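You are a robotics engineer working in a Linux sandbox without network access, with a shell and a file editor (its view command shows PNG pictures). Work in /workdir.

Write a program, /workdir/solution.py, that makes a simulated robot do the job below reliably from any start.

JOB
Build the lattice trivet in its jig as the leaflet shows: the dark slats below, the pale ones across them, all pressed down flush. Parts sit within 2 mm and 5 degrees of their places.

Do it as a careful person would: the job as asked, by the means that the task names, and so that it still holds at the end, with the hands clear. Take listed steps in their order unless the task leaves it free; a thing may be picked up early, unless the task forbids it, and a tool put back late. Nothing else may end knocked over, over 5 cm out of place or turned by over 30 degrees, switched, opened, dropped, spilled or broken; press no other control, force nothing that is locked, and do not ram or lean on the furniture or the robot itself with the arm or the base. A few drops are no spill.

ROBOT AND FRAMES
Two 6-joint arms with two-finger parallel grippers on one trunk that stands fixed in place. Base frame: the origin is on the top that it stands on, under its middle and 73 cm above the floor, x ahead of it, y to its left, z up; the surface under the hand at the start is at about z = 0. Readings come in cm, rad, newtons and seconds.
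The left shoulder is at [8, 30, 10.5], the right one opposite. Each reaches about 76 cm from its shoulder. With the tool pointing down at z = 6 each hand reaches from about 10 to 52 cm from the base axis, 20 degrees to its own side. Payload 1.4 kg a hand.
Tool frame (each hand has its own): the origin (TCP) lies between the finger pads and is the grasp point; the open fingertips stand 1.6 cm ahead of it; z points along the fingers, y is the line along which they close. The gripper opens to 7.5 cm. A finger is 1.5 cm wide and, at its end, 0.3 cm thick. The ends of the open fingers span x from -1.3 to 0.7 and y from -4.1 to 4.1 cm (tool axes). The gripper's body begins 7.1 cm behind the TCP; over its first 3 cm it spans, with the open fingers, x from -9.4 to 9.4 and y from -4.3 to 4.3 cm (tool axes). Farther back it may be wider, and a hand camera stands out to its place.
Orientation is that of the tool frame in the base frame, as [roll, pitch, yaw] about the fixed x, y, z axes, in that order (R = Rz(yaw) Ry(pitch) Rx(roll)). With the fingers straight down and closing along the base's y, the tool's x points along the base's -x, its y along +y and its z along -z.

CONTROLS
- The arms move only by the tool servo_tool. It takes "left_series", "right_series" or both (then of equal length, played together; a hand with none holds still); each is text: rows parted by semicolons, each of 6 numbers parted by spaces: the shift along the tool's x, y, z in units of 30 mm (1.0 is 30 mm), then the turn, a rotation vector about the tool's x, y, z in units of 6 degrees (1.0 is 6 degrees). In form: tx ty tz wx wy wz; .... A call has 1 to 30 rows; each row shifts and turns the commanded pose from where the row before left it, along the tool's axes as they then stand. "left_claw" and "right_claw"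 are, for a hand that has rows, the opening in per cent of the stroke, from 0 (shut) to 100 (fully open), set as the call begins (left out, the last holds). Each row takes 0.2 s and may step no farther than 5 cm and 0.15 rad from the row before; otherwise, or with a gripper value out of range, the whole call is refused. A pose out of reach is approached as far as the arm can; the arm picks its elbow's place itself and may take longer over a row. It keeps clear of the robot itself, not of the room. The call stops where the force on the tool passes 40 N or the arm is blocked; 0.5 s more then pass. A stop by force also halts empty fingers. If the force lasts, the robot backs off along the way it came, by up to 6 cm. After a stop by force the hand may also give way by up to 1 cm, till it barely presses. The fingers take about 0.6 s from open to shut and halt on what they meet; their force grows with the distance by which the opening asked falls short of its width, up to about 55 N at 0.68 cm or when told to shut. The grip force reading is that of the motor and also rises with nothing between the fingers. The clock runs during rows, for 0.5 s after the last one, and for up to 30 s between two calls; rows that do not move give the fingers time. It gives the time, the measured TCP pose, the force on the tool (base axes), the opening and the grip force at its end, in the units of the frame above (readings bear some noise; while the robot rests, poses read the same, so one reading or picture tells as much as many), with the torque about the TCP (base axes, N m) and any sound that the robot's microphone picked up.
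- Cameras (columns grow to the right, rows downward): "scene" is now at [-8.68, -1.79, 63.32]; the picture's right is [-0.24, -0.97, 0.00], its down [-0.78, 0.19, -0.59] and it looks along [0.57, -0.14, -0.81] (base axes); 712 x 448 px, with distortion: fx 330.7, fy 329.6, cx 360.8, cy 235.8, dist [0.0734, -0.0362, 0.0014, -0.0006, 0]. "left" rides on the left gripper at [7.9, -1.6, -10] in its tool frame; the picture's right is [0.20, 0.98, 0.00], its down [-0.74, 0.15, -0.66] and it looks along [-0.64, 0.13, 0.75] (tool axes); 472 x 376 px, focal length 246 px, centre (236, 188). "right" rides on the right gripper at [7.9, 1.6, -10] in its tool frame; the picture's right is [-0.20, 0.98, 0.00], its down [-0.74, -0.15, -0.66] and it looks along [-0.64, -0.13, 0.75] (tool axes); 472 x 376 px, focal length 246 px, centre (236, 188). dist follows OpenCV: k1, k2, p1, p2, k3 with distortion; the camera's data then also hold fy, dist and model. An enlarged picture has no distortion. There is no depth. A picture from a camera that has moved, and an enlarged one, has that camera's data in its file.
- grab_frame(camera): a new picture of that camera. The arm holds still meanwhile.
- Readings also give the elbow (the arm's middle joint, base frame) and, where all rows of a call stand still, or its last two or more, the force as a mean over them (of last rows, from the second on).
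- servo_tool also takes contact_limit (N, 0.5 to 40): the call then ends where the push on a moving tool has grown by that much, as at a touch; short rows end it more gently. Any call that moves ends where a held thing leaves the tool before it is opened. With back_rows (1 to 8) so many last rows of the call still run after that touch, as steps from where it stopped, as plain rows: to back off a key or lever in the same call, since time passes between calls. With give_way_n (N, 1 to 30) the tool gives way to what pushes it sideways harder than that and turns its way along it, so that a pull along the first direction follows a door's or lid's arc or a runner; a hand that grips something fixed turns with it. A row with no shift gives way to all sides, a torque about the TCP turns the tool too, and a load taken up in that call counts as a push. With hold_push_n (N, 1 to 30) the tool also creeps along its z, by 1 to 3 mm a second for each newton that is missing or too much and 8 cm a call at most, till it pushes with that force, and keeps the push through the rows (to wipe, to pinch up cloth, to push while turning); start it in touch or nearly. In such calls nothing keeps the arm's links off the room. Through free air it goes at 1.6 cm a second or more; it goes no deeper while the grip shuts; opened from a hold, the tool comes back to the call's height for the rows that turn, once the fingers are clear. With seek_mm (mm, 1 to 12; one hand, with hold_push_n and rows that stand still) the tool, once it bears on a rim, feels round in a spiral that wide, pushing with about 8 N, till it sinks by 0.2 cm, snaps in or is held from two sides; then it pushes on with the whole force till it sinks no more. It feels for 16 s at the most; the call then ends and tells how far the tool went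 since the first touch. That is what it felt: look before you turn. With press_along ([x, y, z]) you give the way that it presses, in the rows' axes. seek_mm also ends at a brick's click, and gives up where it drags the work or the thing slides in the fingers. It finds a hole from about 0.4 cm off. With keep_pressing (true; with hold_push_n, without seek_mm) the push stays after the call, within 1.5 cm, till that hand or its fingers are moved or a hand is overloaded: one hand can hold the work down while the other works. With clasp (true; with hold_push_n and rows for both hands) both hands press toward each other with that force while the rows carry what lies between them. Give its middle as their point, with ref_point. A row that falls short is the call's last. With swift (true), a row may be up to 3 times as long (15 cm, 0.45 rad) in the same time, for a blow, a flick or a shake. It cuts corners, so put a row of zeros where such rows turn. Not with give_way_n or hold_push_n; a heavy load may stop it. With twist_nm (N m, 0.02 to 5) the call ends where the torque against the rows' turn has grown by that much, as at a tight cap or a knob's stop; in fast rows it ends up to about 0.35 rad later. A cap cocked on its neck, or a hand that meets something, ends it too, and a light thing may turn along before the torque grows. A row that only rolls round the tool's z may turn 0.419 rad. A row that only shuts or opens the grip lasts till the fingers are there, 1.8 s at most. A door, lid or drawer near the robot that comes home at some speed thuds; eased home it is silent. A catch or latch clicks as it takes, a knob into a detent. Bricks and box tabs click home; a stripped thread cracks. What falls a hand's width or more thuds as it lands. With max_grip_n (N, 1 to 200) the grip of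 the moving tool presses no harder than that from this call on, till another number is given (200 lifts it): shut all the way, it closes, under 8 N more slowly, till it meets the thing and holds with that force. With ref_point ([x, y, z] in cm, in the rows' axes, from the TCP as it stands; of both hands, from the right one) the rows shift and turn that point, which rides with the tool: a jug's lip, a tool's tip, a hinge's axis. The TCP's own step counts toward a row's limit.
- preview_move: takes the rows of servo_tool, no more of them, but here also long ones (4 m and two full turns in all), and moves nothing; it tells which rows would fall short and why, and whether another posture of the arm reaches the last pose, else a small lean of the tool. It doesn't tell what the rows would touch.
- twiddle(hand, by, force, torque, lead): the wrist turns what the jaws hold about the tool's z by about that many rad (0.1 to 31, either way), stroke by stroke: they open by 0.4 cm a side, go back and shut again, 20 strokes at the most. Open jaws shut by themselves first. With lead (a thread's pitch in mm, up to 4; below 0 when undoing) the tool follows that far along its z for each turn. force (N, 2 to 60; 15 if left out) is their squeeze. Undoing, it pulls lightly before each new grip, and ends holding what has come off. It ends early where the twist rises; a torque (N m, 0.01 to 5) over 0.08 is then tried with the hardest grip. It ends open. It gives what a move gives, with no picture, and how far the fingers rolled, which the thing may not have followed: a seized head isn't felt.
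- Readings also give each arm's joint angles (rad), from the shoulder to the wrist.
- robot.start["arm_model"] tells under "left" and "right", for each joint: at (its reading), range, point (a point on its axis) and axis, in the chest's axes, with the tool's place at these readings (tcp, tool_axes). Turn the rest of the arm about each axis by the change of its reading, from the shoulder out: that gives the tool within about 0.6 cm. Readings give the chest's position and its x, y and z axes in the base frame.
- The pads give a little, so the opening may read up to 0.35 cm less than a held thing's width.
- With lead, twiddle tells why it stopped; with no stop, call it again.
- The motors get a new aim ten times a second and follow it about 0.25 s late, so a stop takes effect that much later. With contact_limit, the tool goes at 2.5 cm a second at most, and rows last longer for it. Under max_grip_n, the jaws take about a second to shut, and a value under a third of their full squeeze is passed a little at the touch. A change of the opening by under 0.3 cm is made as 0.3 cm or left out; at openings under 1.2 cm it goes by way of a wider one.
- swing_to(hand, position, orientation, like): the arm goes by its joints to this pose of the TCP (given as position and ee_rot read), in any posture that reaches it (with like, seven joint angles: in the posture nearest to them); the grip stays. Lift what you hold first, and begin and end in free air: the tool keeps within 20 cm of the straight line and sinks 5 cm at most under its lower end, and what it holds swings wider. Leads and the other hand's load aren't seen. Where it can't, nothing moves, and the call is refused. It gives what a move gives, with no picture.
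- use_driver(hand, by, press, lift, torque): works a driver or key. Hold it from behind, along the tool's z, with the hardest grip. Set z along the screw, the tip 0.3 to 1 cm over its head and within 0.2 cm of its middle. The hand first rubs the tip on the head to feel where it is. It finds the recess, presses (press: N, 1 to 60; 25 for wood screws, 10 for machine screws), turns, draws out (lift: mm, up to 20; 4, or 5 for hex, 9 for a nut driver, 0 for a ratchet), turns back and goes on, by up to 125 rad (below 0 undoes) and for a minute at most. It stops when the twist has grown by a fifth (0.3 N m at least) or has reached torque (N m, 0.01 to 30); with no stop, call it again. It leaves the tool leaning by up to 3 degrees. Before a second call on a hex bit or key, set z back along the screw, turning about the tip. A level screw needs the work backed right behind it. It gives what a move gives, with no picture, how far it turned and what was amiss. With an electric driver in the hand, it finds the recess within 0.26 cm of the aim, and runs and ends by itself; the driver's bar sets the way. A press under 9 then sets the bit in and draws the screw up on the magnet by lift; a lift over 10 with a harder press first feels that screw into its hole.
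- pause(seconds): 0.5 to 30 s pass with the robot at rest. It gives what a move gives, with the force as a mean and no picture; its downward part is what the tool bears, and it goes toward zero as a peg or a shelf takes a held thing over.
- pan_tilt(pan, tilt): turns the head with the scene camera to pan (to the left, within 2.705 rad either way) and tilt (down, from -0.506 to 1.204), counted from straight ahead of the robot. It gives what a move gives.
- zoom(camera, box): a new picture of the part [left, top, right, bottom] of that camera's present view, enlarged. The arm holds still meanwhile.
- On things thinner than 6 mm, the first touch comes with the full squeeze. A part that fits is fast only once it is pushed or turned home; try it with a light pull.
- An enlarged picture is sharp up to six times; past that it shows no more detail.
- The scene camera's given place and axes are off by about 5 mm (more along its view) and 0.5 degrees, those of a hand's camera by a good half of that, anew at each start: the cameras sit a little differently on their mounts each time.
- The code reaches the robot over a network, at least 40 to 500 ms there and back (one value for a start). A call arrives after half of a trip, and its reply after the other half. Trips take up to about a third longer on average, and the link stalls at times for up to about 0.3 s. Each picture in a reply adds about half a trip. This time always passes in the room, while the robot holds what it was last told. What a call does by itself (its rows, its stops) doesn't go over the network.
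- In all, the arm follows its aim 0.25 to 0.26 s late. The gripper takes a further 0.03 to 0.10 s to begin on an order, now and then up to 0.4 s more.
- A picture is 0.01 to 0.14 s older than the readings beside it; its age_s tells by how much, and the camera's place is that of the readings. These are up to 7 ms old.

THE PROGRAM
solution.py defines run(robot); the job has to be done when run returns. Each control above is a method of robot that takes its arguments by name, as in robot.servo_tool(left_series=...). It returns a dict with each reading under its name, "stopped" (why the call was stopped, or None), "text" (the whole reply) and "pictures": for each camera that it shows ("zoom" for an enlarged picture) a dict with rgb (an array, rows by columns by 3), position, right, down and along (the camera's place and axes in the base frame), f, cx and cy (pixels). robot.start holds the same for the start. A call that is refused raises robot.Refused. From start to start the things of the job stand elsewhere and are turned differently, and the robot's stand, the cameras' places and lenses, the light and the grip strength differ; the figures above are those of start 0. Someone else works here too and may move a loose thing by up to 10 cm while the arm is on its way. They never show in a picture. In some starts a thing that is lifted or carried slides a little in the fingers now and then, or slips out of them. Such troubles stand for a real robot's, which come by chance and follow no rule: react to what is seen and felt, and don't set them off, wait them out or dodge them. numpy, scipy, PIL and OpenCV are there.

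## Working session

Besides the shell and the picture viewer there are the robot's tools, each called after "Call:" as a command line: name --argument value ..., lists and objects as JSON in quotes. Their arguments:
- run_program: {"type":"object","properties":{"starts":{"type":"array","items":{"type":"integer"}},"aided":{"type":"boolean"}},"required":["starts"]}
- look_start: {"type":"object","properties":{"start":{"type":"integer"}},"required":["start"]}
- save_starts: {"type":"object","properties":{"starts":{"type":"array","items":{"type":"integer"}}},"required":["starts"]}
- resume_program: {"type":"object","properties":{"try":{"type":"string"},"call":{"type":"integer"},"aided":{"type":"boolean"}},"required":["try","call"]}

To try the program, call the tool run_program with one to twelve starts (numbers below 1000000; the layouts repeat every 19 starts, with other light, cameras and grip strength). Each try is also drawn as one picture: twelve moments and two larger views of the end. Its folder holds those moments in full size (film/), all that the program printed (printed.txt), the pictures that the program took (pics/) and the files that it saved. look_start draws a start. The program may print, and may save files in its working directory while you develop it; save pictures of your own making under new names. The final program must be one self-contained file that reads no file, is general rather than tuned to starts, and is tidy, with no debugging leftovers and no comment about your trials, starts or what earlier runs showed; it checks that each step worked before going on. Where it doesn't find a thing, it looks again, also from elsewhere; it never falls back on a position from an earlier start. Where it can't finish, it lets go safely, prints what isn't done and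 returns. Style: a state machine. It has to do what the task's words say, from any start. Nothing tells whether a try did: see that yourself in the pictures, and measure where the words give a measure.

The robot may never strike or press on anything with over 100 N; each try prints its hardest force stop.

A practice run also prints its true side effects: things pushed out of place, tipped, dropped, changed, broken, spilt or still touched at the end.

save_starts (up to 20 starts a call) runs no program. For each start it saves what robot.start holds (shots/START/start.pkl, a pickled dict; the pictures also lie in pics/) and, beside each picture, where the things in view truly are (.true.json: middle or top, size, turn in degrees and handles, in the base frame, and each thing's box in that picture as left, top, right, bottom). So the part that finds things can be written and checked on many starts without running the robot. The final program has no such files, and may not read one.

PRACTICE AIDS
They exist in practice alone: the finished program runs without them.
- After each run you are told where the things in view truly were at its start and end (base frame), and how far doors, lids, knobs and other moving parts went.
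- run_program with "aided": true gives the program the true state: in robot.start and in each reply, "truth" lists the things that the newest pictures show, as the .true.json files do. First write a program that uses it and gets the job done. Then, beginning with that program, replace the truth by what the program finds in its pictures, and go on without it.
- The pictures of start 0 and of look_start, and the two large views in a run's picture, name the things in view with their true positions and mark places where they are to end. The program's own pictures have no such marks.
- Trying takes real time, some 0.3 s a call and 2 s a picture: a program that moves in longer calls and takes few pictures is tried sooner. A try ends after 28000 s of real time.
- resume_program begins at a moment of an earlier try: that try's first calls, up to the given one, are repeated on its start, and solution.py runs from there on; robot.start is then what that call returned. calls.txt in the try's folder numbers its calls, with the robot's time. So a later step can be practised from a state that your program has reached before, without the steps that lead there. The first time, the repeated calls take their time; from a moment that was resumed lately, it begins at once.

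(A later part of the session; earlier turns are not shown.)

View /workdir/runs/031_start205/film.png

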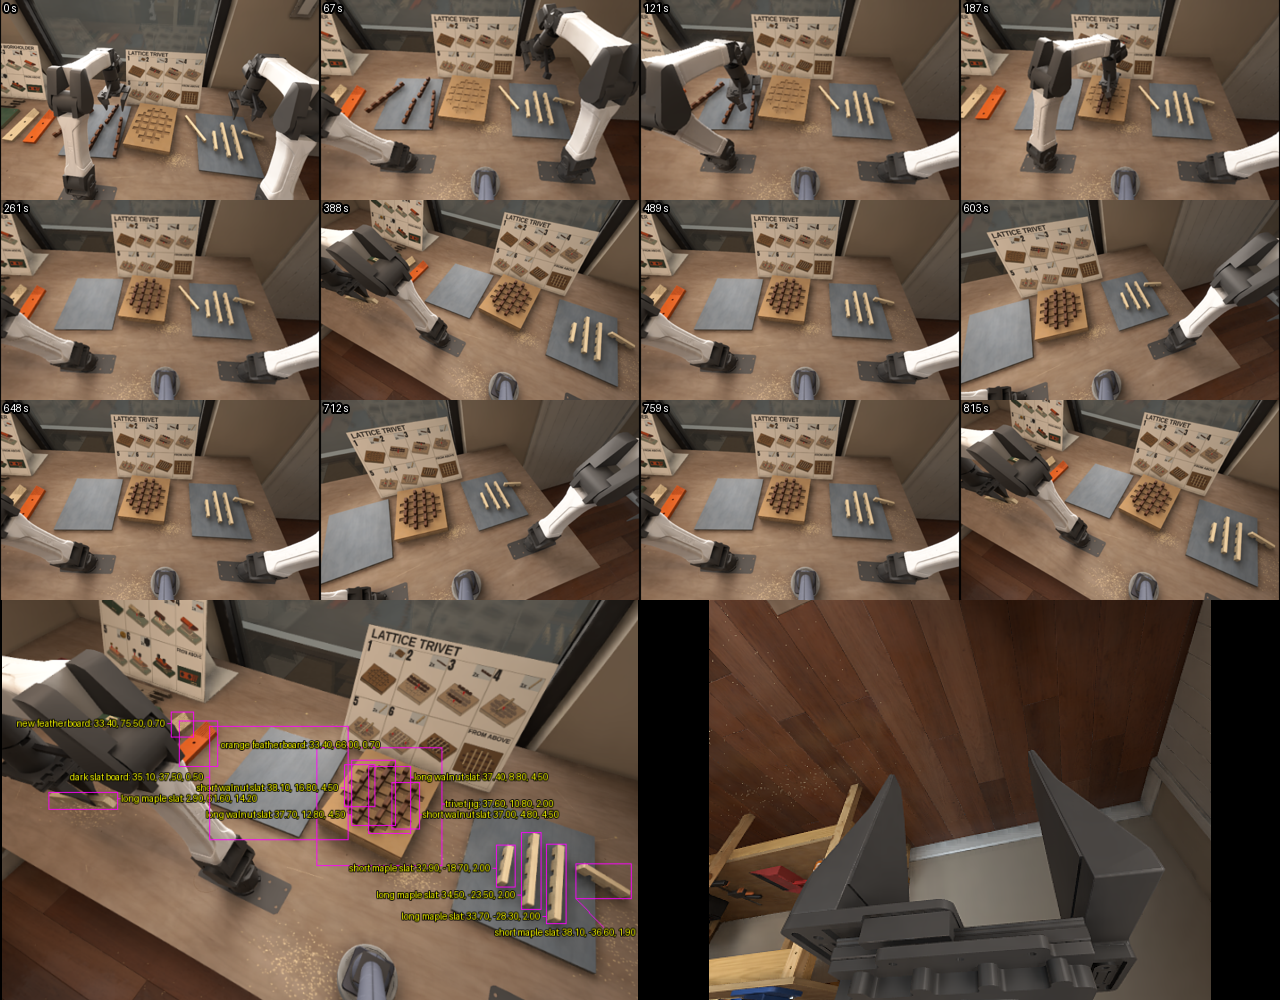

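```bash
cd /workdir && cp solution.py tmp/solution_031.py && rm -rf tmp/src_031 && cp -r src tmp/src_031 && cat src/60_job.py
```

```text
# --------------------------------------------------------- the state machine

PATIENCE, MOST_STEPS = 32, 400
# The head camera checks the work after each layer, and after the first pale slat, which can tip a dark one.
CHECKPOINTS = (4, 5, 9)
# Where one attempt after another aims a slat: along it toward the hand camera, and across it.
SEATING_AIMS = ((0.03, 0), (0.16, 0), (-0.12, 0), (0.03, 0.13), (0.03, -0.13), (0.35, 0), (-0.3, 0))
PATIENCE = 20  #D


class Job:
    """Each state is a method that does one step, checks it and returns the next state."""

    def __init__(self, robot):
        self.robot, self.head = robot, Head(robot)
        self.arms = [Arm(robot, 'left'), Arm(robot, 'right')]
        self.random = np.random.default_rng(0)
        self.jig, self.furniture, self.loose, self.seated = None, [], [], []
        self.arm = self.plan = None
        self.surveyed = False
        self.setbacks = self.failures = self.failures_at_grasp = 0

    def run(self):
        state = self.unfold
        for _ in range(MOST_STEPS):
            if state is None or self.setbacks >= PATIENCE:
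                break
            dbg(self, '>', state.__name__)  #D
            try:
                state = state()
            except (Trouble, self.robot.Refused, ValueError) as trouble:
                self.note_setback(trouble)
                state = self.recover
        if state is not None:
            self.give_up()
        missing = [slot.kind.name for slot in SLOTS if slot not in self.seated]
        print('Not done, still to be set: ' + ', '.join(missing) if missing else 'The trivet is built.')

    def note_setback(self, what):
        print('Setback: %s.' % what)
        dbg(self, 'TROUBLE', what)  #D
        self.note_detour()

    def note_detour(self):
        self.setbacks += 1
        self.failures += 1

    # What is known.

    def things(self, but=None):
        return without(assembly(self.seated, self.jig) + self.furniture + self.loose, but)

    def next_slots(self):
        """The empty slots of the leaflet's earliest unfinished step."""
        empty = [slot for slot in SLOTS if slot not in self.seated]
        return [slot for slot in empty if slot.step == empty[0].step]

    def unseen(self):
        """The kinds of the slats that are neither seated, nor in a hand, nor known to lie somewhere."""
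        kinds = [slot.kind for slot in SLOTS if slot not in self.seated]
        for slat in self.loose + [arm.load for arm in self.arms if arm.load]:
            if slat.shape in kinds:
                kinds.remove(slat.shape)
        return kinds

    def is_astray(self, slat):
        """Whether a slat lies on the jig or on another slat."""
        below = [Thing(JIG, self.jig)] + [s for s in without(self.loose, slat) if s.pose[2, 3] < slat.pose[2, 3] - 0.3]
        line = apply(slat.pose, np.linspace(-0.48, 0.48, 40)[:, None] * slat.shape.length * EX)
        return (ground_under(line, below) > 0).any()

    def other(self, arm):
        return without(self.arms, arm)[0]

    def jitter(self):
        """A random cost that grows with each failure in a row, so that another way gets its turn."""
        return self.random.uniform(0, min(self.failures, 4) * 0.7)

    # Small steps shared by the states.

    def park(self, arm):
        if abs(arm.aim - PARKED).max() > 0.1:
            other = self.other(arm)
            things = (self.things() if self.jig is not None else []) + other.as_things(other.joints, other.gap)
            if other.load:
                things.append(Thing(other.load.shape, other.tool @ other.load.pose))
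            arm.travel(PARKED, things)

    def take_turn(self, arm):
        self.park(self.other(arm))
        self.arm, self.surveyed = arm, False
        return arm

    def grasp(self, arm, slat):
        """Shuts the fingers on a slat that lies between them."""
        held = inv(arm.tool) @ slat.pose
        quarter = quarter_turns(-held[2, :3])
        arm.set_gap(0)
        dbg(self, 'gap', arm.gap, 'held', held[:3, 3])  #D
        if not -0.4 < arm.gap - width(quarter) < 0.15:
            raise Trouble('the fingers did not close on the %s as they should' % slat.shape.name)
        along = unit(held[:3, 0] * [1, 0, 1])
        across = EY * np.sign(held[1, 1 + quarter % 2])
        third = np.cross(along, across)
        R = np.c_[along, -third, across] if quarter % 2 else np.c_[along, across, third]
        arm.load = Thing(slat.shape, pose(held[:3, 3] * [1, 0, 1], R))
        self.failures_at_grasp = self.failures

    def regard_load(self, arm):
        """Looks how the slat sits in the hand; returns the view and the slat's pose."""
        view, kind = arm.look(), arm.load.shape
        expected = Thing(kind, arm.tool @ arm.load.pose)
        if length_in_view(kind, inv(arm.load.pose)) < LEAST_IN_VIEW:
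            return view, expected
        fit = fit_held(view, expected, arm.tool)
        dbg(self, 'held q %.2f/%d' % (fit.quality, fit.count), vd(arm.tool @ arm.load.pose, fit.pose), view=view, things=[Thing(kind, fit.pose)])  #D
        if fit.quality < GOOD_HELD:
            raise Trouble('the %s is not seen in the %s hand' % (kind.name, arm.name))
        arm.load = Thing(kind, inv(arm.tool) @ fit.pose)
        return view, Thing(kind, fit.pose)

    def regard_closely(self, arm, view, slat):
        """Refits the slat in the hand on an enlargement, which also shows a slight tilt; returns its pose."""
        close = arm.enlarge(view, view.outline(*slat).pixels)
        fit = close.refine(*slat, held_spread(slat.pose, arm.tool, 0.3, 0.03), radii=(4, 3, 2, 1.5, 1.5, 1, 1))
        dbg(self, 'close q %.2f/%d' % (fit.quality, fit.count), vd(slat.pose, fit.pose))  #D
        if fit.quality > GOOD_HELD:
            arm.load = Thing(slat.shape, inv(arm.tool) @ fit.pose)
        return Thing(slat.shape, arm.tool @ arm.load.pose)

    def regard_jig(self, view, guess, slat, reach):
        """The jig's pose as this hand's camera sees it."""
        fit = fit_jig(view, guess, reach, seated=self.seated, others=[slat] + self.loose,
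                      spread=(0.5, 0.5, 0.3, 0.01, 0.01, 0.03), keep=1)
        if reach > 1:
            fit = best_of_aliases(view, fit, self.seated, [slat] + self.loose)
        dbg(self, 'jig q %.2f/%d' % (fit.quality, fit.count), fit.pose is not None and vd(self.jig, fit.pose), view=view, things=fit.pose is not None and assembly(self.seated, fit.pose) + [slat])  #D
        if fit.quality < GOOD_JIG or np.linalg.norm(fit.pose[:3, 3] - guess[:3, 3]) > reach + 0.4:
            raise Trouble('the jig is not where it was')
        return fit.pose

    def let_go(self, arm, gap):
        """Opens the fingers without pressing, and lifts the hand off."""
        arm.follow([arm.joints], gap, rest=3)
        arm.load = None
        arm.slide_to(pose(EZ * 2.5) @ arm.tool)

    # The states.

    def unfold(self):
        for arm in self.arms:
            arm.follow([arm.raised(arm.aim, 5), PARKED])
        return self.survey

    def survey(self):
        """With both arms out of the way, finds everything anew with the head camera."""
        for arm in self.arms:
            self.park(arm)
        for pan in np.roll(Head.PANS, -(self.failures // 3)):
            view = self.head.look(float(pan))
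            fit = find_jig(view, self.seated, self.jig)
            if fit.quality > GOOD_JIG:
                break
        else:
            raise Trouble('the jig is not to be seen')
        dbg(self, 'survey jig q %.2f' % fit.quality, self.jig is not None and vd(self.jig, fit.pose))  #D
        last, self.jig = self.jig, self.head.level(view, fit.pose, self.jig)
        for arm in self.arms:
            arm.calibrated |= self.jig is last and len(arm.sightings) >= 4
        self.furniture = find_boards(view, self.jig) + find_leaflet(view, self.jig, assembly(self.seated, self.jig))
        self.loose = []
        self.inspect(view)
        self.loose += find_slats(view, self.unseen(), jig_colour(view, self.jig), self.things())
        dbg(self, 'survey', len(self.furniture), len(self.seated), [(s.shape.name, s.pose[:3, 3], attitude(s.pose)) for s in self.loose], view=view, things=self.things())  #D
        self.surveyed = True
        return self.calibrate

    def inspect(self, view):
        """Checks the slots that are being filled, and the uppermost layer that has slats in it."""
        for slot in [slot for slot in self.seated if slot.kind.look == 'pale'] + self.next_slots():
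            self.inspect_slot(view, slot)
        if all(slot.kind.look == 'dark' for slot in self.seated):
            for slot in list(self.seated):
                self.inspect_slot(view, slot)

    def inspect_slot(self, view, slot):
        """A slat that lies in its slot but does not sit flush counts as loose."""
        was_seated, self.seated = slot in self.seated, without(self.seated, slot)
        fit = fit_slot(view, slot, self.jig, assembly(self.seated, self.jig) + self.loose)
        dbg(self, 'inspect', SLOTS.index(slot), was_seated, 'q %.2f' % fit.quality, fit.pose is not None and end_offsets(slot.kind, fit.pose, self.jig @ slot.pose).ravel())  #D
        if fit.quality > GOOD_SLAT and has_slat_colour(view, slot.kind, fit.pose, jig_colour(view, self.jig)):
            if is_seated(fit, slot, self.jig, FLUSH_BY_HEAD):
                self.seated = sorted(self.seated + [slot], key=SLOTS.index)
            elif slot.kind in self.unseen():
                self.loose.append(Thing(slot.kind, fit.pose))
        if was_seated and slot not in self.seated:
            self.note_setback('a %s does not sit in its place' % slot.kind.name)

    def calibrate(self):
        """Each hand looks at the jig from several sides, to learn where its readings put it wrong.

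        The result counts once the next survey has shown that the jig stood still meanwhile.
        """
        arms = [arm for arm in self.arms if not arm.calibrated]
        for arm in arms:
            self.take_turn(arm).forget_calibration()
            for q in calibration_postures(arm, self.jig, self.things()):
                arm.travel(q, self.things(), OPEN)
                view = arm.look()
                reach, turns = (2.5, (-2, 0, 2)) if arm.sightings else (5, (-6, -3, 0, 3, 6))
                fit = fit_jig(view, self.jig, reach, np.array(turns) * DEG, self.seated, self.loose)
                if not arm.sightings:
                    fit = best_of_aliases(view, fit, self.seated, self.loose)
                dbg(self, 'calib q %.2f' % fit.quality, fit.pose is not None and vd(view.camera, self.jig @ inv(fit.pose) @ view.camera), fit.pose is not None and vd(self.jig, fit.pose))  #D
                if fit.quality < GOOD_JIG:
                    continue
                if np.linalg.norm(fit.pose[:3, 3] - self.jig[:3, 3]) > reach:
                    arm.forget_calibration()
                    break
                arm.reference = jig_colour(view, fit.pose)
                arm.calibrate(self.jig @ inv(fit.pose) @ view.camera)
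            if len(arm.sightings) < 4:
                arm.forget_calibration()
                raise Trouble('the %s hand does not see the jig where it was' % arm.name)
        return self.survey if arms else self.choose

    def choose(self):
        """Decides which slat is taken next, by which hand and how."""
        for arm in self.arms:
            if arm.load:
                self.take_turn(arm)
                return self.deliver
        slots = self.next_slots()
        if not self.surveyed and len(self.seated) in CHECKPOINTS:
            return self.survey
        if not slots:
            return None
        astray = sorted(filter(self.is_astray, self.loose), key=lambda slat: slat.pose[2, 3])
        slats = astray[-1:] or [slat for slat in self.loose if slat.shape is slots[0].kind]
        if not slats:
            return self.search if self.surveyed else self.survey
        picks = self.picks(slats)
        upright = [pick for pick in picks if attitude(pick.slat.pose) == 0]
        fixed = assembly(self.seated, self.jig) + self.furniture
        self.plan = (cheapest(upright, lambda pick: best_seat(
            pick.arm, pick.grip, [s for s in slots if s.kind is pick.slat.shape], self.jig, fixed)[0])
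            or cheapest(upright, lambda pick: 0) or self.pick_for_handover(picks) or cheapest(picks, lambda pick: 0))
        if self.plan:
            dbg(self, 'plan', self.plan.arm.name, self.plan.slat.shape.name, 'att', attitude(self.plan.slat.pose), 'cost %.1f' % self.plan.cost, 'grip', self.plan.grip[:3, 3], self.plan.grip[:3, 2], self.plan.opening)  #D
            return self.pick
        self.plan = slats
        return self.make_room

    def make_room(self):
        """No hand can grip these slats as they lie: plans to take a neighbour away, or to push one into the open."""
        slats = self.plan
        points = np.vstack([apply(slat.pose, slat_points(slat.shape)) for slat in slats])
        neighbours = [slat for slat in self.loose
                      if box_distance(apply(inv(slat.pose), points), slat.shape.boxes).min() < 1.5]
        self.plan = cheapest(self.picks(neighbours), lambda pick: 0)
        if self.plan:
            return self.pick
        for slat in slats:
            self.plan = plan_push(self.arms, slat, self.things(slat))
            if self.plan:
                return self.push
        raise Trouble('no hand can get at the %s' % slats[0].shape.name)

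    def picks(self, slats):
        return [pick._replace(cost=pick.cost + self.jitter())
                for slat in slats for arm in self.arms for pick in pick_ups(arm, slat, self.things(slat))]

    def receiving_grips(self, taker, kind):
        slots = [slot for slot in self.next_slots() if slot.kind is kind]
        direct = slots and seating_grips(taker, slots, self.jig, assembly(self.seated, self.jig) + self.furniture)
        return direct + [(cost + 6, grip) for cost, grip in grips(kind, 0, (1.2,))]

    def pick_for_handover(self, picks):
        """The best of the picks that leaves the other hand room to take the slat over."""
        options = {}
        for pick in sorted(picks, key=lambda p: p.cost + 0.5 * abs(abs(p.grip[0, 3]) - 5))[:12]:
            taker, kind = self.other(pick.arm), pick.slat.shape
            if taker not in options:
                options[taker] = self.receiving_grips(taker, kind)
            if plan_handover(pick.arm, Thing(kind, inv(pick.grip)), taker, options[taker], self.things(), self.random):
                return pick
        return None

    def search(self):
        """Looks with the hand cameras for a slat that the head camera does not show."""
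        kind = self.next_slots()[0].kind
        for arm in self.arms:
            for q in search_postures(self.take_turn(arm), self.things()):
                arm.travel(q, self.things(), OPEN)
                self.loose += find_slats(arm.look(), self.unseen(), arm.reference, self.things())
                if any(slat.shape is kind for slat in self.loose):
                    return self.choose
        self.setbacks += 5
        raise Trouble('a %s is nowhere to be seen' % kind.name)

    def regard_lying(self, arm, slat, expected, tolerance):
        """The pose of a lying slat as this hand's camera sees it, less a slight roll that the pads will undo."""
        view = arm.look()
        fit = fit_lying(view, Thing(slat.shape, expected), self.things(slat))
        dbg(self, 'lying q %.2f/%d' % (fit.quality, fit.count), fit.pose is not None and vd(expected, fit.pose), view=view, things=[Thing(slat.shape, fit.pose)])  #D
        if fit.quality < GOOD_HELD or (abs(end_offsets(slat.shape, fit.pose, expected)) > tolerance).any():
            raise Trouble('the %s is not where it was' % slat.shape.name)
        return fit.pose @ turn('x', to_vector(inv(fit.pose) @ expected)[3])

    def reach_for(self, arm, slat, grip, opening, height):
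        """Brings the hand to this height over its grip on a lying slat, and returns the slat's pose."""
        lookout = arm.raised(arm.joints_for(slat.pose @ grip), STAND_OFF)
        gap = OPEN if arm.clearance(lookout, self.things(), OPEN) > 1 else opening
        self.take_turn(arm).travel(lookout, self.things(), gap)
        seen = self.regard_lying(arm, slat, slat.pose, 1.5)
        above = pose(EZ * height) @ seen @ grip
        arm.slide_to(above, opening)
        if not (arm.settle(above, [EZ * TIP], 0.12) or arm.settle(above, [EZ * TIP], 0.4, rounds=0)):
            raise Trouble('the %s hand does not get over the %s' % (arm.name, slat.shape.name))
        self.regard_lying(arm, slat, seen, (1.2, 0.7, 0.7))
        return seen

    def pick(self):
        _, arm, slat, grip, opening = self.plan
        seen = self.reach_for(arm, slat, grip, opening, 1.8)
        goal = seen @ grip
        arm.slide_to(goal)
        if abs(arm.tool[2, 3] - goal[2, 3]) > 0.15:
            arm.settle(goal, [EZ * TIP], 0.04, rounds=1)
        dbg(self, 'at grasp', arm.tool[:3, 3] - goal[:3, 3], vd(goal, arm.tool))  #D
        if arm.tool[2, 3] > goal[2, 3] + 0.4:
            raise Trouble('the fingers did not get down beside the %s' % slat.shape.name)
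        self.grasp(arm, Thing(slat.shape, seen))
        self.loose = without(self.loose, slat)
        arm.slide_to(pose(EZ * 3) @ goal)
        self.regard_load(arm)
        return self.deliver

    def deliver(self):
        """Decides what becomes of the slat in the hand."""
        arm = self.arm
        slots = [slot for slot in self.next_slots() if slot.kind is arm.load.shape]
        if not slots or any(map(self.is_astray, self.loose)) or self.failures > self.failures_at_grasp + 1:
            return self.lay_down
        if arm.quarter:
            return self.hand_over
        cost, *self.plan = best_seat(arm, inv(arm.load.pose), slots, self.jig, self.things(), least=0.05)
        return self.seat if cost < np.inf else self.lay_down

    def hand_over(self):
        """Turns a slat upright by passing it to the other hand, which takes it from its upper side."""
        giver, taker, things = self.arm, self.other(self.arm), self.things()
        kind = giver.load.shape
        plan = plan_handover(giver, giver.load, taker, self.receiving_grips(taker, kind), things, self.random)
        if not plan:
            self.note_setback('the %s cannot be handed over' % kind.name)
            return self.lay_down
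        giver.travel(giver.joints_for(plan.place @ inv(giver.load.pose)), things)
        before = giver.load.pose
        _, slat = self.regard_load(giver)
        if abs(to_vector(inv(giver.load.pose) @ before) * [1, 1, 1, 5, 5, 5]).max() > 0.7:
            return self.hand_over
        in_the_way = giver.as_things(giver.joints, giver.gap)
        lookout = taker.joints_for(slat.pose @ plan.grip @ pose(-EZ * STAND_OFF))
        taker.travel(lookout, things + in_the_way + [slat], OPEN)
        view = taker.look()
        guesses = [slat.pose] + view.search(kind, [slat.pose], view.across_view(1.8, 0.15), in_the_way, keep=5)
        fit = best_fit(view.refine(kind, T, [0.6, 0.6, 0.4, 0.02, 0.02, 0.03], in_the_way) for T in guesses)
        dbg(self, 'offered q %.2f/%d' % (fit.quality, fit.count), fit.pose is not None and vd(slat.pose, fit.pose), view=view, things=[Thing(kind, fit.pose), Thing(kind, slat.pose)][:1] + in_the_way)  #D
        if fit.quality < GOOD_HELD:
            raise Trouble('the %s hand does not see the %s held out to it' % (taker.name, kind.name))
        goal = fit.pose @ plan.grip
        taker.slide_to(goal @ pose(-EZ * 2), RECEIVE)
        taker.slide_to(goal)
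        taker.settle(goal, [EZ * TIP], 0.1, rounds=2)
        dbg(self, 'at take', vd(goal, taker.tool))  #D
        self.grasp(taker, Thing(kind, fit.pose))
        gap, giver.load, self.arm = giver.gap + 1.6, None, taker
        giver.set_gap(gap)
        giver.slide_to(giver.tool @ pose(-EZ * STAND_OFF))
        self.park(giver)
        self.regard_load(taker)
        return self.deliver

    def seat(self):
        """Lines the slat up over its slot by the hand camera and presses it down; tries again if it sticks."""
        arm, (slot, place) = self.arm, self.plan
        halts = [HIGH + 0.4] * (slot.kind.look == 'pale') + [slot.catch + 0.35]
        ends = np.outer([-0.5, 0.5], EX * slot.kind.length)

        def tool_for(height, aside=(0, 0)):
            return jig @ place @ pose([*aside, height]) @ inv(arm.load.pose)

        def line_up(T, tolerance, rounds):
            return arm.settle(T, apply(arm.load.pose, ends), tolerance, rounds)

        def look(reach, closely=False):
            view, slat = self.regard_load(arm)
            if closely:
                slat = self.regard_closely(arm, view, slat)
            seen = self.regard_jig(view, jig, slat, reach)
            dbg(self, '   ERR', end_offsets(slot.kind, slat.pose, seen @ place).ravel(), 'lead', (arm.aim - arm.joints) / DEG, 'F', arm.force)  #D
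            return seen, end_offsets(slot.kind, slat.pose, seen @ place)

        jig = self.jig
        arm.travel(arm.raised(arm.joints_for(tool_for(halts[0])), 4.5 - halts[0]), self.things())
        jig, _ = look(1.5)
        for along, across in SEATING_AIMS:
            if stance_cost(arm, self.jig @ place @ inv(arm.load.pose), self.things(), THICK, least=0.02) == np.inf:
                break
            arm.slide_to(tool_for(halts[0]))
            line_up(tool_for(halts[0]), 0.15, 1)
            jig, _ = look(0.8, closely=True)
            aside = along * np.sign(arm.load.pose[0, 0]), across
            stations = [tool_for(height, aside) for height in halts]
            if all(line_up(T, 0.07, 8) or line_up(T, 0.12, 3) for T in stations):
                dbg(self, '   settled', end_offsets(slot.kind, arm.tool @ arm.load.pose, jig @ place).ravel())  #D
                arm.slide_to(tool_for(slot.catch - 0.55, aside), step=0.2)
                dbg(self, '   plunged', end_offsets(slot.kind, arm.tool @ arm.load.pose, jig @ place).ravel(), arm.force)  #D
                for force in (4, 9):
                    arm.press(force)
                    dbg(self, '   pressed', end_offsets(slot.kind, arm.tool @ arm.load.pose, jig @ place).ravel(), arm.force)  #D
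                jig, offsets = look(0.8)
                arm.follow([arm.joints])
                if offsets[:, 2].mean() < 0.76 * slot.catch and abs(offsets[:, :2]).max() < 0.5:
                    self.let_go(arm, RELEASE)
                    self.plan = slot, jig
                    return self.verify
            arm.slide_to(pose(EZ * (tool_for(halts[0] + 1)[2, 3] - arm.tool[2, 3])) @ arm.tool)
        self.note_setback('the %s does not go into its slot' % slot.kind.name)
        return self.lay_down

    def verify(self):
        """Looks whether the slat stayed in its place when the hand let go."""
        arm, (slot, jig) = self.arm, self.plan
        arm.follow([arm.raised(arm.aim, 3)], OPEN, rest=3)
        view = arm.look()
        jig = self.regard_jig(view, jig, Thing(slot.kind, jig @ slot.pose), 0.8)
        fit = fit_slot(view, slot, jig, assembly(self.seated, jig))
        dbg(self, 'verify', SLOTS.index(slot), 'q %.2f' % fit.quality, fit.pose is not None and end_offsets(slot.kind, fit.pose, jig @ slot.pose).ravel(), view=view, things=[Thing(slot.kind, fit.pose)])  #D
        if fit.quality < GOOD_SLAT:
            raise Trouble('the %s is not seen in its slot' % slot.kind.name)
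        if is_seated(fit, slot, jig, FLUSH_BY_HAND):
            self.seated.append(slot)
            self.failures = 0
        else:
            self.note_setback('the %s does not sit flush' % slot.kind.name)
            self.loose.append(Thing(slot.kind, self.jig @ inv(jig) @ fit.pose))
        return self.choose

    def lay_down(self):
        """Puts the slat on free ground, where a hand that can seat it can take it up."""
        arm, things = self.arm, self.things()
        kind, quarter = arm.load.shape, arm.quarter
        slots = [slot for slot in self.next_slots() if slot.kind is kind]
        next_grips = [(cost + self.jitter(), taker, grip) for taker in self.arms if slots and not quarter
                      for cost, grip in seating_grips(taker, slots, self.jig, things)[:10]]
        place = plan_lay(arm, things, next_grips)
        if place is None:
            place = plan_lay(arm, things)
        if place is None:
            raise Trouble('there is no room to put the %s down' % kind.name)
        dbg(self, 'lay at', place[:3, 3], heading(place) / DEG)  #D
        arm.travel(arm.raised(arm.joints_for(place @ inv(arm.load.pose)), 3), things)
        with contextlib.suppress(Trouble):
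            self.regard_load(arm)
        arm.slide_to(pose(-EZ * 0.4) @ place @ inv(arm.load.pose), step=0.5)
        self.let_go(arm, width(quarter) + 1.5)
        self.loose.append(Thing(kind, place))
        self.note_detour()
        return self.choose if self.failures < 3 else self.survey

    def push(self):
        """Pushes a slat that lies too close to something into the open."""
        arm, slat, touch, shift = self.plan
        dbg(self, 'push', arm.name, shift, touch[:3, 3])  #D
        start = self.reach_for(arm, slat, touch, 0, 2.2) @ touch
        arm.slide_to(start, step=0.5)
        dbg(self, 'at push', arm.tool[:3, 3] - start[:3, 3], arm.force)  #D
        arm.slide_to(pose(shift + unit(shift) * RUN_UP) @ start, step=0.4)
        dbg(self, 'pushed', arm.tool[:3, 3] - start[:3, 3], arm.force)  #D
        arm.slide_to(pose(EZ * 3 - unit(shift) * 0.5) @ arm.tool)
        self.loose = without(self.loose, slat) + [Thing(slat.shape, pose(shift) @ slat.pose)]
        self.note_detour()
        return self.survey

    def recover(self):
        """Feels what the hands still hold and draws them back from where they stand."""
        reply = self.robot.pause(seconds=1)
        for arm in self.arms:
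            arm.take(reply)
            if arm.load and not -0.4 < arm.gap - width(arm.quarter) < 0.15:
                arm.load = None
        for arm in sorted(self.arms, key=lambda a: bool(a.load)):
            if abs(arm.aim - PARKED).max() > 0.1:
                if not arm.load:
                    arm.follow([arm.joints], min(arm.gap + 1.2, OPEN), rest=3)
                    arm.follow([arm.joints_for(arm.tool @ pose(-EZ * back)) for back in (1, 2, 3)])
                elif arm.tool[2, 3] < 10:
                    arm.follow([arm.raised(arm.joints, height) for height in (1, 2, 3)])
        return self.survey

    def give_up(self):
        """Puts down what the hands hold and moves them clear, as far as that can be done."""
        with contextlib.suppress(Trouble, self.robot.Refused):
            self.recover()
        for arm in sorted(self.arms, key=lambda a: bool(a.load)):
            with contextlib.suppress(Trouble, self.robot.Refused):
                if arm.load:
                    self.take_turn(arm)
                    self.lay_down()
                self.park(arm)


def run(robot):
    robot = Rec(robot)  #D
    try:  #D
        Job(robot).run()  #D
    finally:  #D
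        robot.save()  #D
    return  #D
    Job(robot).run()
```

```bash
cd /workdir && cat src/50_plan.py
```

```text
# ------------------------------------------------------------------ planning

Pick = namedtuple('Pick', 'cost arm slat grip opening')
Push = namedtuple('Push', 'arm slat touch shift')
Handover = namedtuple('Handover', 'place grip')
LEANS = np.array([-20, -12, -5, 3, 10, 17, 24, 31]) * DEG
LEAST_IN_VIEW = 2.5
RELEASE, RECEIVE, STAND_OFF, RUN_UP = 2.8, 3.6, 5.5, 1.0


def quarter_turns(up):
    """By how many quarter turns a slat is rolled from the way it sits in the trivet, given 'up' in its axes."""
    return int(np.round(np.arctan2(up[1], up[2]) / (np.pi / 2))) % 4


def attitude(T):
    return quarter_turns(T[2, :3])


def width(quarter):
    return HIGH if quarter % 2 else THICK


def grip_pose(quarter, along, way, lean, depth):
    """The tool's pose in the slat's frame, for a grip from above on a slat in this attitude."""
    off_centre = depth * (np.tan(39 * DEG - lean) - np.tan(lean)) / 2
    tip = [along - way * off_centre, 0, width(quarter + 1) / 2 - depth + 0.55 * abs(np.sin(lean))]
    at_tip = pose(tip, rot('z', np.pi * (way < 0)) @ rot('y', -lean)) @ DOWN
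    return turn('x', -quarter * np.pi / 2) @ at_tip @ pose(-EZ * TIP)


def length_in_view(kind, grip):
    """How far the slat stands out of the fingers on the side of the hand camera."""
    return kind.length / 2 - np.sign(grip[0, 0]) * (grip[0, 3] + grip[0, 2] * TIP)


def grips(kind, quarter, depths=None):
    """Grips on the teeth of a slat, the best first, with their costs; the hand camera should see the slat's end."""
    depths = depths or ((0.9, 0.7) if quarter % 2 else (1.2, 1.0, 0.8))
    found = []
    for along, way, lean, depth in itertools.product(kind.boxes[1:, :, 0].mean(1), (1, -1), LEANS, depths):
        grip = grip_pose(quarter, along, way, lean, depth)
        in_view = length_in_view(kind, grip)
        cost = 0.12 * abs(along) + 1.5 * abs(lean) + 4 * max(lean - 0.2, 0) + 2 * (depths[0] - depth)
        found.append((cost + 4 * (in_view < LEAST_IN_VIEW) + 1.5 * (kind.look == 'pale' and in_view > 6.5), grip))
    return sorted(found, key=lambda f: f[0])


def stance_cost(arm, T, things, gap, least=0.15):
    """How awkward it is for the arm to come straight down to this pose; infinite if it cannot."""
    q = arm.joints_for(T)
    margin = arm.margin(q)
    if margin < 0.2 * least or arm.margin(arm.joints_for(pose(EZ * 3) @ T)) < 0.2 * least:
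        return np.inf
    clear = arm.clearance(q, things, gap)
    if clear < least:
        return np.inf
    reach = np.hypot(T[0, 3] - 6, T[1, 3] - 30 * arm.side)
    return 10 * max(0.15 - margin, 0) + 4 * max(0.5 - clear, 0) + 0.6 * abs(q[4] - np.pi / 2) + 0.03 * reach


def pick_ups(arm, slat, things):
    """The ways in which the arm can take hold of the slat where it lies."""
    quarter = attitude(slat.pose)
    for cost, grip in grips(slat.shape, quarter):
        for play in (1.5, 0.8):
            stance = stance_cost(arm, slat.pose @ grip, things, width(quarter) + play)
            if stance < np.inf:
                yield Pick(cost + stance + 1.5 - play, arm, slat, grip, width(quarter) + play)
                break


def best_seat(arm, grip, slots, jig, things, least=0.15):
    """The cost, slot and pose in the jig's frame with which the arm sets a slat best that it holds by this grip."""
    seats = [(stance_cost(arm, jig @ place @ grip, things, RELEASE, least), slot, place)
             for slot in slots if length_in_view(slot.kind, grip) > LEAST_IN_VIEW
             for place in (slot.pose, slot.pose @ HALF_TURN)]
    return min(seats, key=lambda seat: seat[0], default=(np.inf, None, None))


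def seating_grips(arm, slots, jig, things):
    """The grips with which the arm can set a slat into one of the slots, the best first."""
    costs = [(cost + best_seat(arm, grip, slots, jig, things)[0], grip)
             for cost, grip in grips(slots[0].kind, 0, (1.2,))]
    return sorted((c for c in costs if c[0] < np.inf), key=lambda c: c[0])


def cheapest(options, further_cost):
    """The option whose own cost (its first item) and further cost are least together, or None."""
    best, least = None, np.inf
    for option in sorted(options, key=lambda o: o[0]):
        if option[0] >= least:
            break
        total = option[0] + further_cost(option)
        if total < least:
            best, least = option, total
    return best


def free_places(kind, quarter, things):
    """Poses in which a slat can be put down on level ground with room around it."""
    x, y = np.meshgrid(np.arange(-10, 70, 0.5), np.arange(-60, 60, 0.5), indexing='ij')
    ground = ground_under(np.c_[x.ravel(), y.ravel(), 0 * x.ravel()], things + FIXTURES).reshape(x.shape)
    footprint = grid(EX, kind.length / 2 + 1.5, EY, 2.6, 0.65)
    for cx, cy, yaw in itertools.product(range(15, 46, 3), range(-33, 34, 3), np.arange(0, 360, 20) * DEG):
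        T = pose([cx, cy, 0], rot('z', yaw))
        i, j = ((apply(T, footprint)[:, :2] + [10, 60]) * 2).round().astype(int).T
        low, high = ground[i, j].min(), ground[i, j].max()
        if high - low < 0.1 and high < BOARD_TOP + 0.1:
            yield pose(EZ * (low + width(quarter + 1) / 2)) @ T @ turn('x', quarter * np.pi / 2)


def plan_lay(arm, things, next_grips=()):
    """Where the arm puts its slat down, so that one of the next grips (cost, arm, grip), if any, can take it up."""
    grip, quarter = inv(arm.load.pose), arm.quarter
    places = [(stance_cost(arm, T @ grip, things, width(quarter) + 1.5, 0.1), T)
              for T in free_places(arm.load.shape, quarter, things)]

    def taking_up(place):
        return min((cost + stance_cost(taker, place[1] @ way @ other, things, RELEASE, 0.35)
                    for cost, taker, other in next_grips for way in (pose(), HALF_TURN)), default=0)

    best = cheapest(places, taking_up)


def plan_handover(giver, held, taker, options, things, random):
    """Where the giver holds out its slat (held is its pose in the hand), and by which of the grips it is taken."""
    grip, gap = inv(held.pose), width(quarter_turns(-held.pose[2, :3]))
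    corners = np.array(list(itertools.product((-9.4, 9.9), (-4.3, 4.3), (-7, -11.5))))

    def hands_fit(other):
        lift, hands = pose(EZ * 50), ((grip, gap + 1.6), (other, RECEIVE))
        return all(distance_from([Thing(hand_shape(a_gap), lift @ a)], apply(lift @ b, hand_points(b_gap))) > 0.9
                   for (a, a_gap), (b, b_gap) in (hands, hands[::-1]))

    def stances(place, other):
        return [(arm, place @ T @ pose(-EZ * back))
                for arm, T in ((giver, grip), (taker, other)) for back in (0, STAND_OFF + 1)]

    def strain(place, other):
        parts = [(abs(place[:3, 3] - [31, 0, 12]) - [8, 10, 1]) * [0.005, 0.005, 0.012]]
        for arm, T in stances(place, other):
            parts += [0.25 - arm.margins(arm.solve(T)), (10 - apply(T, corners)[:, 2]) * 0.05]
        return np.maximum(np.concatenate(parts), 0)

    def is_free(place, other):
        in_the_way = giver.as_things(giver.joints_for(place @ grip), gap)
        postures = [(arm, arm.joints_for(T)) for arm, T in stances(place, other)]
        return (all(arm.margin(q) > 0.07 and arm.clearance(q, things, OPEN) > 2.9 for arm, q in postures)
                and giver.clearance(postures[0][1], things, gap, held) > 2.9
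                and taker.clearance(postures[2][1], in_the_way, RECEIVE) > 0.8
                and taker.clearance(postures[3][1], in_the_way, OPEN) > 0.8)

    found = []
    for cost, other in itertools.islice((o for o in options if hands_fit(o[1])), 12):
        if found and cost > min(f[0] for f in found) - 0.5:
            break
        starts = [pose([32, 0, 17], R) for R in Rotation.random(120, random_state=random).as_matrix()]
        for start in sorted(starts, key=lambda place: np.linalg.norm(strain(place, other)))[:3]:
            best = least_squares(lambda d: strain(start @ from_vector(d), other), np.zeros(6),
                                 x_scale=[20, 20, 20, 1, 1, 1], max_nfev=25)
            place = start @ from_vector(best.x)
            if is_free(place, other):
                found.append((cost + 5 * np.linalg.norm(best.fun), Handover(place, other)))
    return min(found, key=lambda f: f[0], default=(0, None))[1]


def push_touches(arms, slat, way, length, things):
    """The tool poses, with costs and arms, from which shut fingertips can push a slat so far along the way."""
    points = apply(slat.pose, slat_points(slat.shape))
    tip = slat.pose[:3, 3] + way[:, 0] * (((points - slat.pose[:3, 3]) @ way[:, 0]).min() - RUN_UP)
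    ground = ground_under(tip + np.linspace(-0.5, RUN_UP - 0.3, 5)[:, None] * way[:, 0], things).max()
    if ground > points[:, 2].max() - 0.25:
        return
    tip[2] = max(points[:, 2].min() + 0.45, ground - 0.2)
    clear_of_ground = pose(EZ * max(ground + 0.6 - tip[2], 0))
    for arm, side, lean, tilt in itertools.product(arms, (90, -90), LEANS[1::2], np.array([-15, 0, 15]) * DEG):
        T = pose(tip, way @ rot('y', tilt) @ rot('z', side * DEG) @ rot('y', -lean)) @ DOWN @ pose(-EZ * TIP)
        cost = max(stance_cost(arm, pose(way[:, 0] * k * (length + RUN_UP)) @ clear_of_ground @ T, things, 0.2)
                   for k in (0, 0.5, 1))
        yield cost + 1.5 * np.hypot(lean, tilt), arm, T


def plan_push(arms, slat, things):
    """How a slat can be pushed, by its side or its end, to where there is room to grip it."""
    points = apply(slat.pose, slat_points(slat.shape)) + EZ * 0.3
    room = min(distance_from(things, points), 0.2) - 0.15
    for length, angle in itertools.product((2.5, 4, 6, 9, 13, 18), np.array([90, 270, 180, 0]) * DEG):
        way = rot('z', heading(slat.pose) + angle)
        shift = way[:, 0] * length
        moved = Thing(slat.shape, pose(shift) @ slat.pose)
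        if (all(distance_from(things, points + k * shift) > room for k in np.linspace(0, 1, 9))
                and any(next(pick_ups(arm, moved, things), None) for arm in arms)):
            best = cheapest(push_touches(arms, slat, way, length, things), lambda touch: 0)
            if best:
                return Push(best[1], slat, inv(slat.pose) @ best[2], shift)
    return None


def search_postures(arm, things):
    """Postures from which the hand camera looks over the table on its side."""
    for azimuth, out in itertools.product(np.arange(-60, 91, 30) * DEG, (20, 34)):
        R = rot('z', -arm.side * azimuth)
        q = arm.joints_for(pose([6, 30 * arm.side, 14] + out * R[:, 0], R @ rot('y', -10 * DEG)) @ DOWN)
        if arm.margin(q) > 0.02 and arm.clearance(q, things, OPEN) >= 3:
            yield q


def calibration_postures(arm, jig, things, count=5):
    """Postures that look at the jig and differ from one another as much as they can."""
    out = jig[:2, 3] - [6, 30 * arm.side]
    postures = []
    for lean, tilt, spin, back in itertools.product((0, 15, 30, 40), (-20, 0, 20), (-90, -45, 0, 45, 90), (11, 14)):
        T = (pose(jig[:3, 3], rot('z', np.arctan2(out[1], out[0])) @ rot('y', -lean * DEG) @ rot('x', tilt * DEG))
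             @ turn('z', spin * DEG) @ DOWN @ pose([-2, 0, -back]))
        q = arm.joints_for(T)
        if arm.margin(q) > 0.05 and apply(T, hand_points(OPEN))[:, 2].min() > 9 and arm.clearance(q, things, OPEN) >= 3:
            postures.append((q, T[2, 2] + abs(spin) / 200))
    if not postures:
        raise Trouble('the jig is out of reach of the %s arm' % arm.name)
    chosen = [min(postures, key=lambda p: p[1])[0]]
    while len(chosen) < count:
        chosen.append(max((q for q, _ in postures), key=lambda q: min(
            np.linalg.norm((q - c) * [2, 2, 1, 1, 1, 0.4]) for c in chosen)))
    return chosen[:1] + sorted(chosen[1:], key=lambda q: q[5])
```

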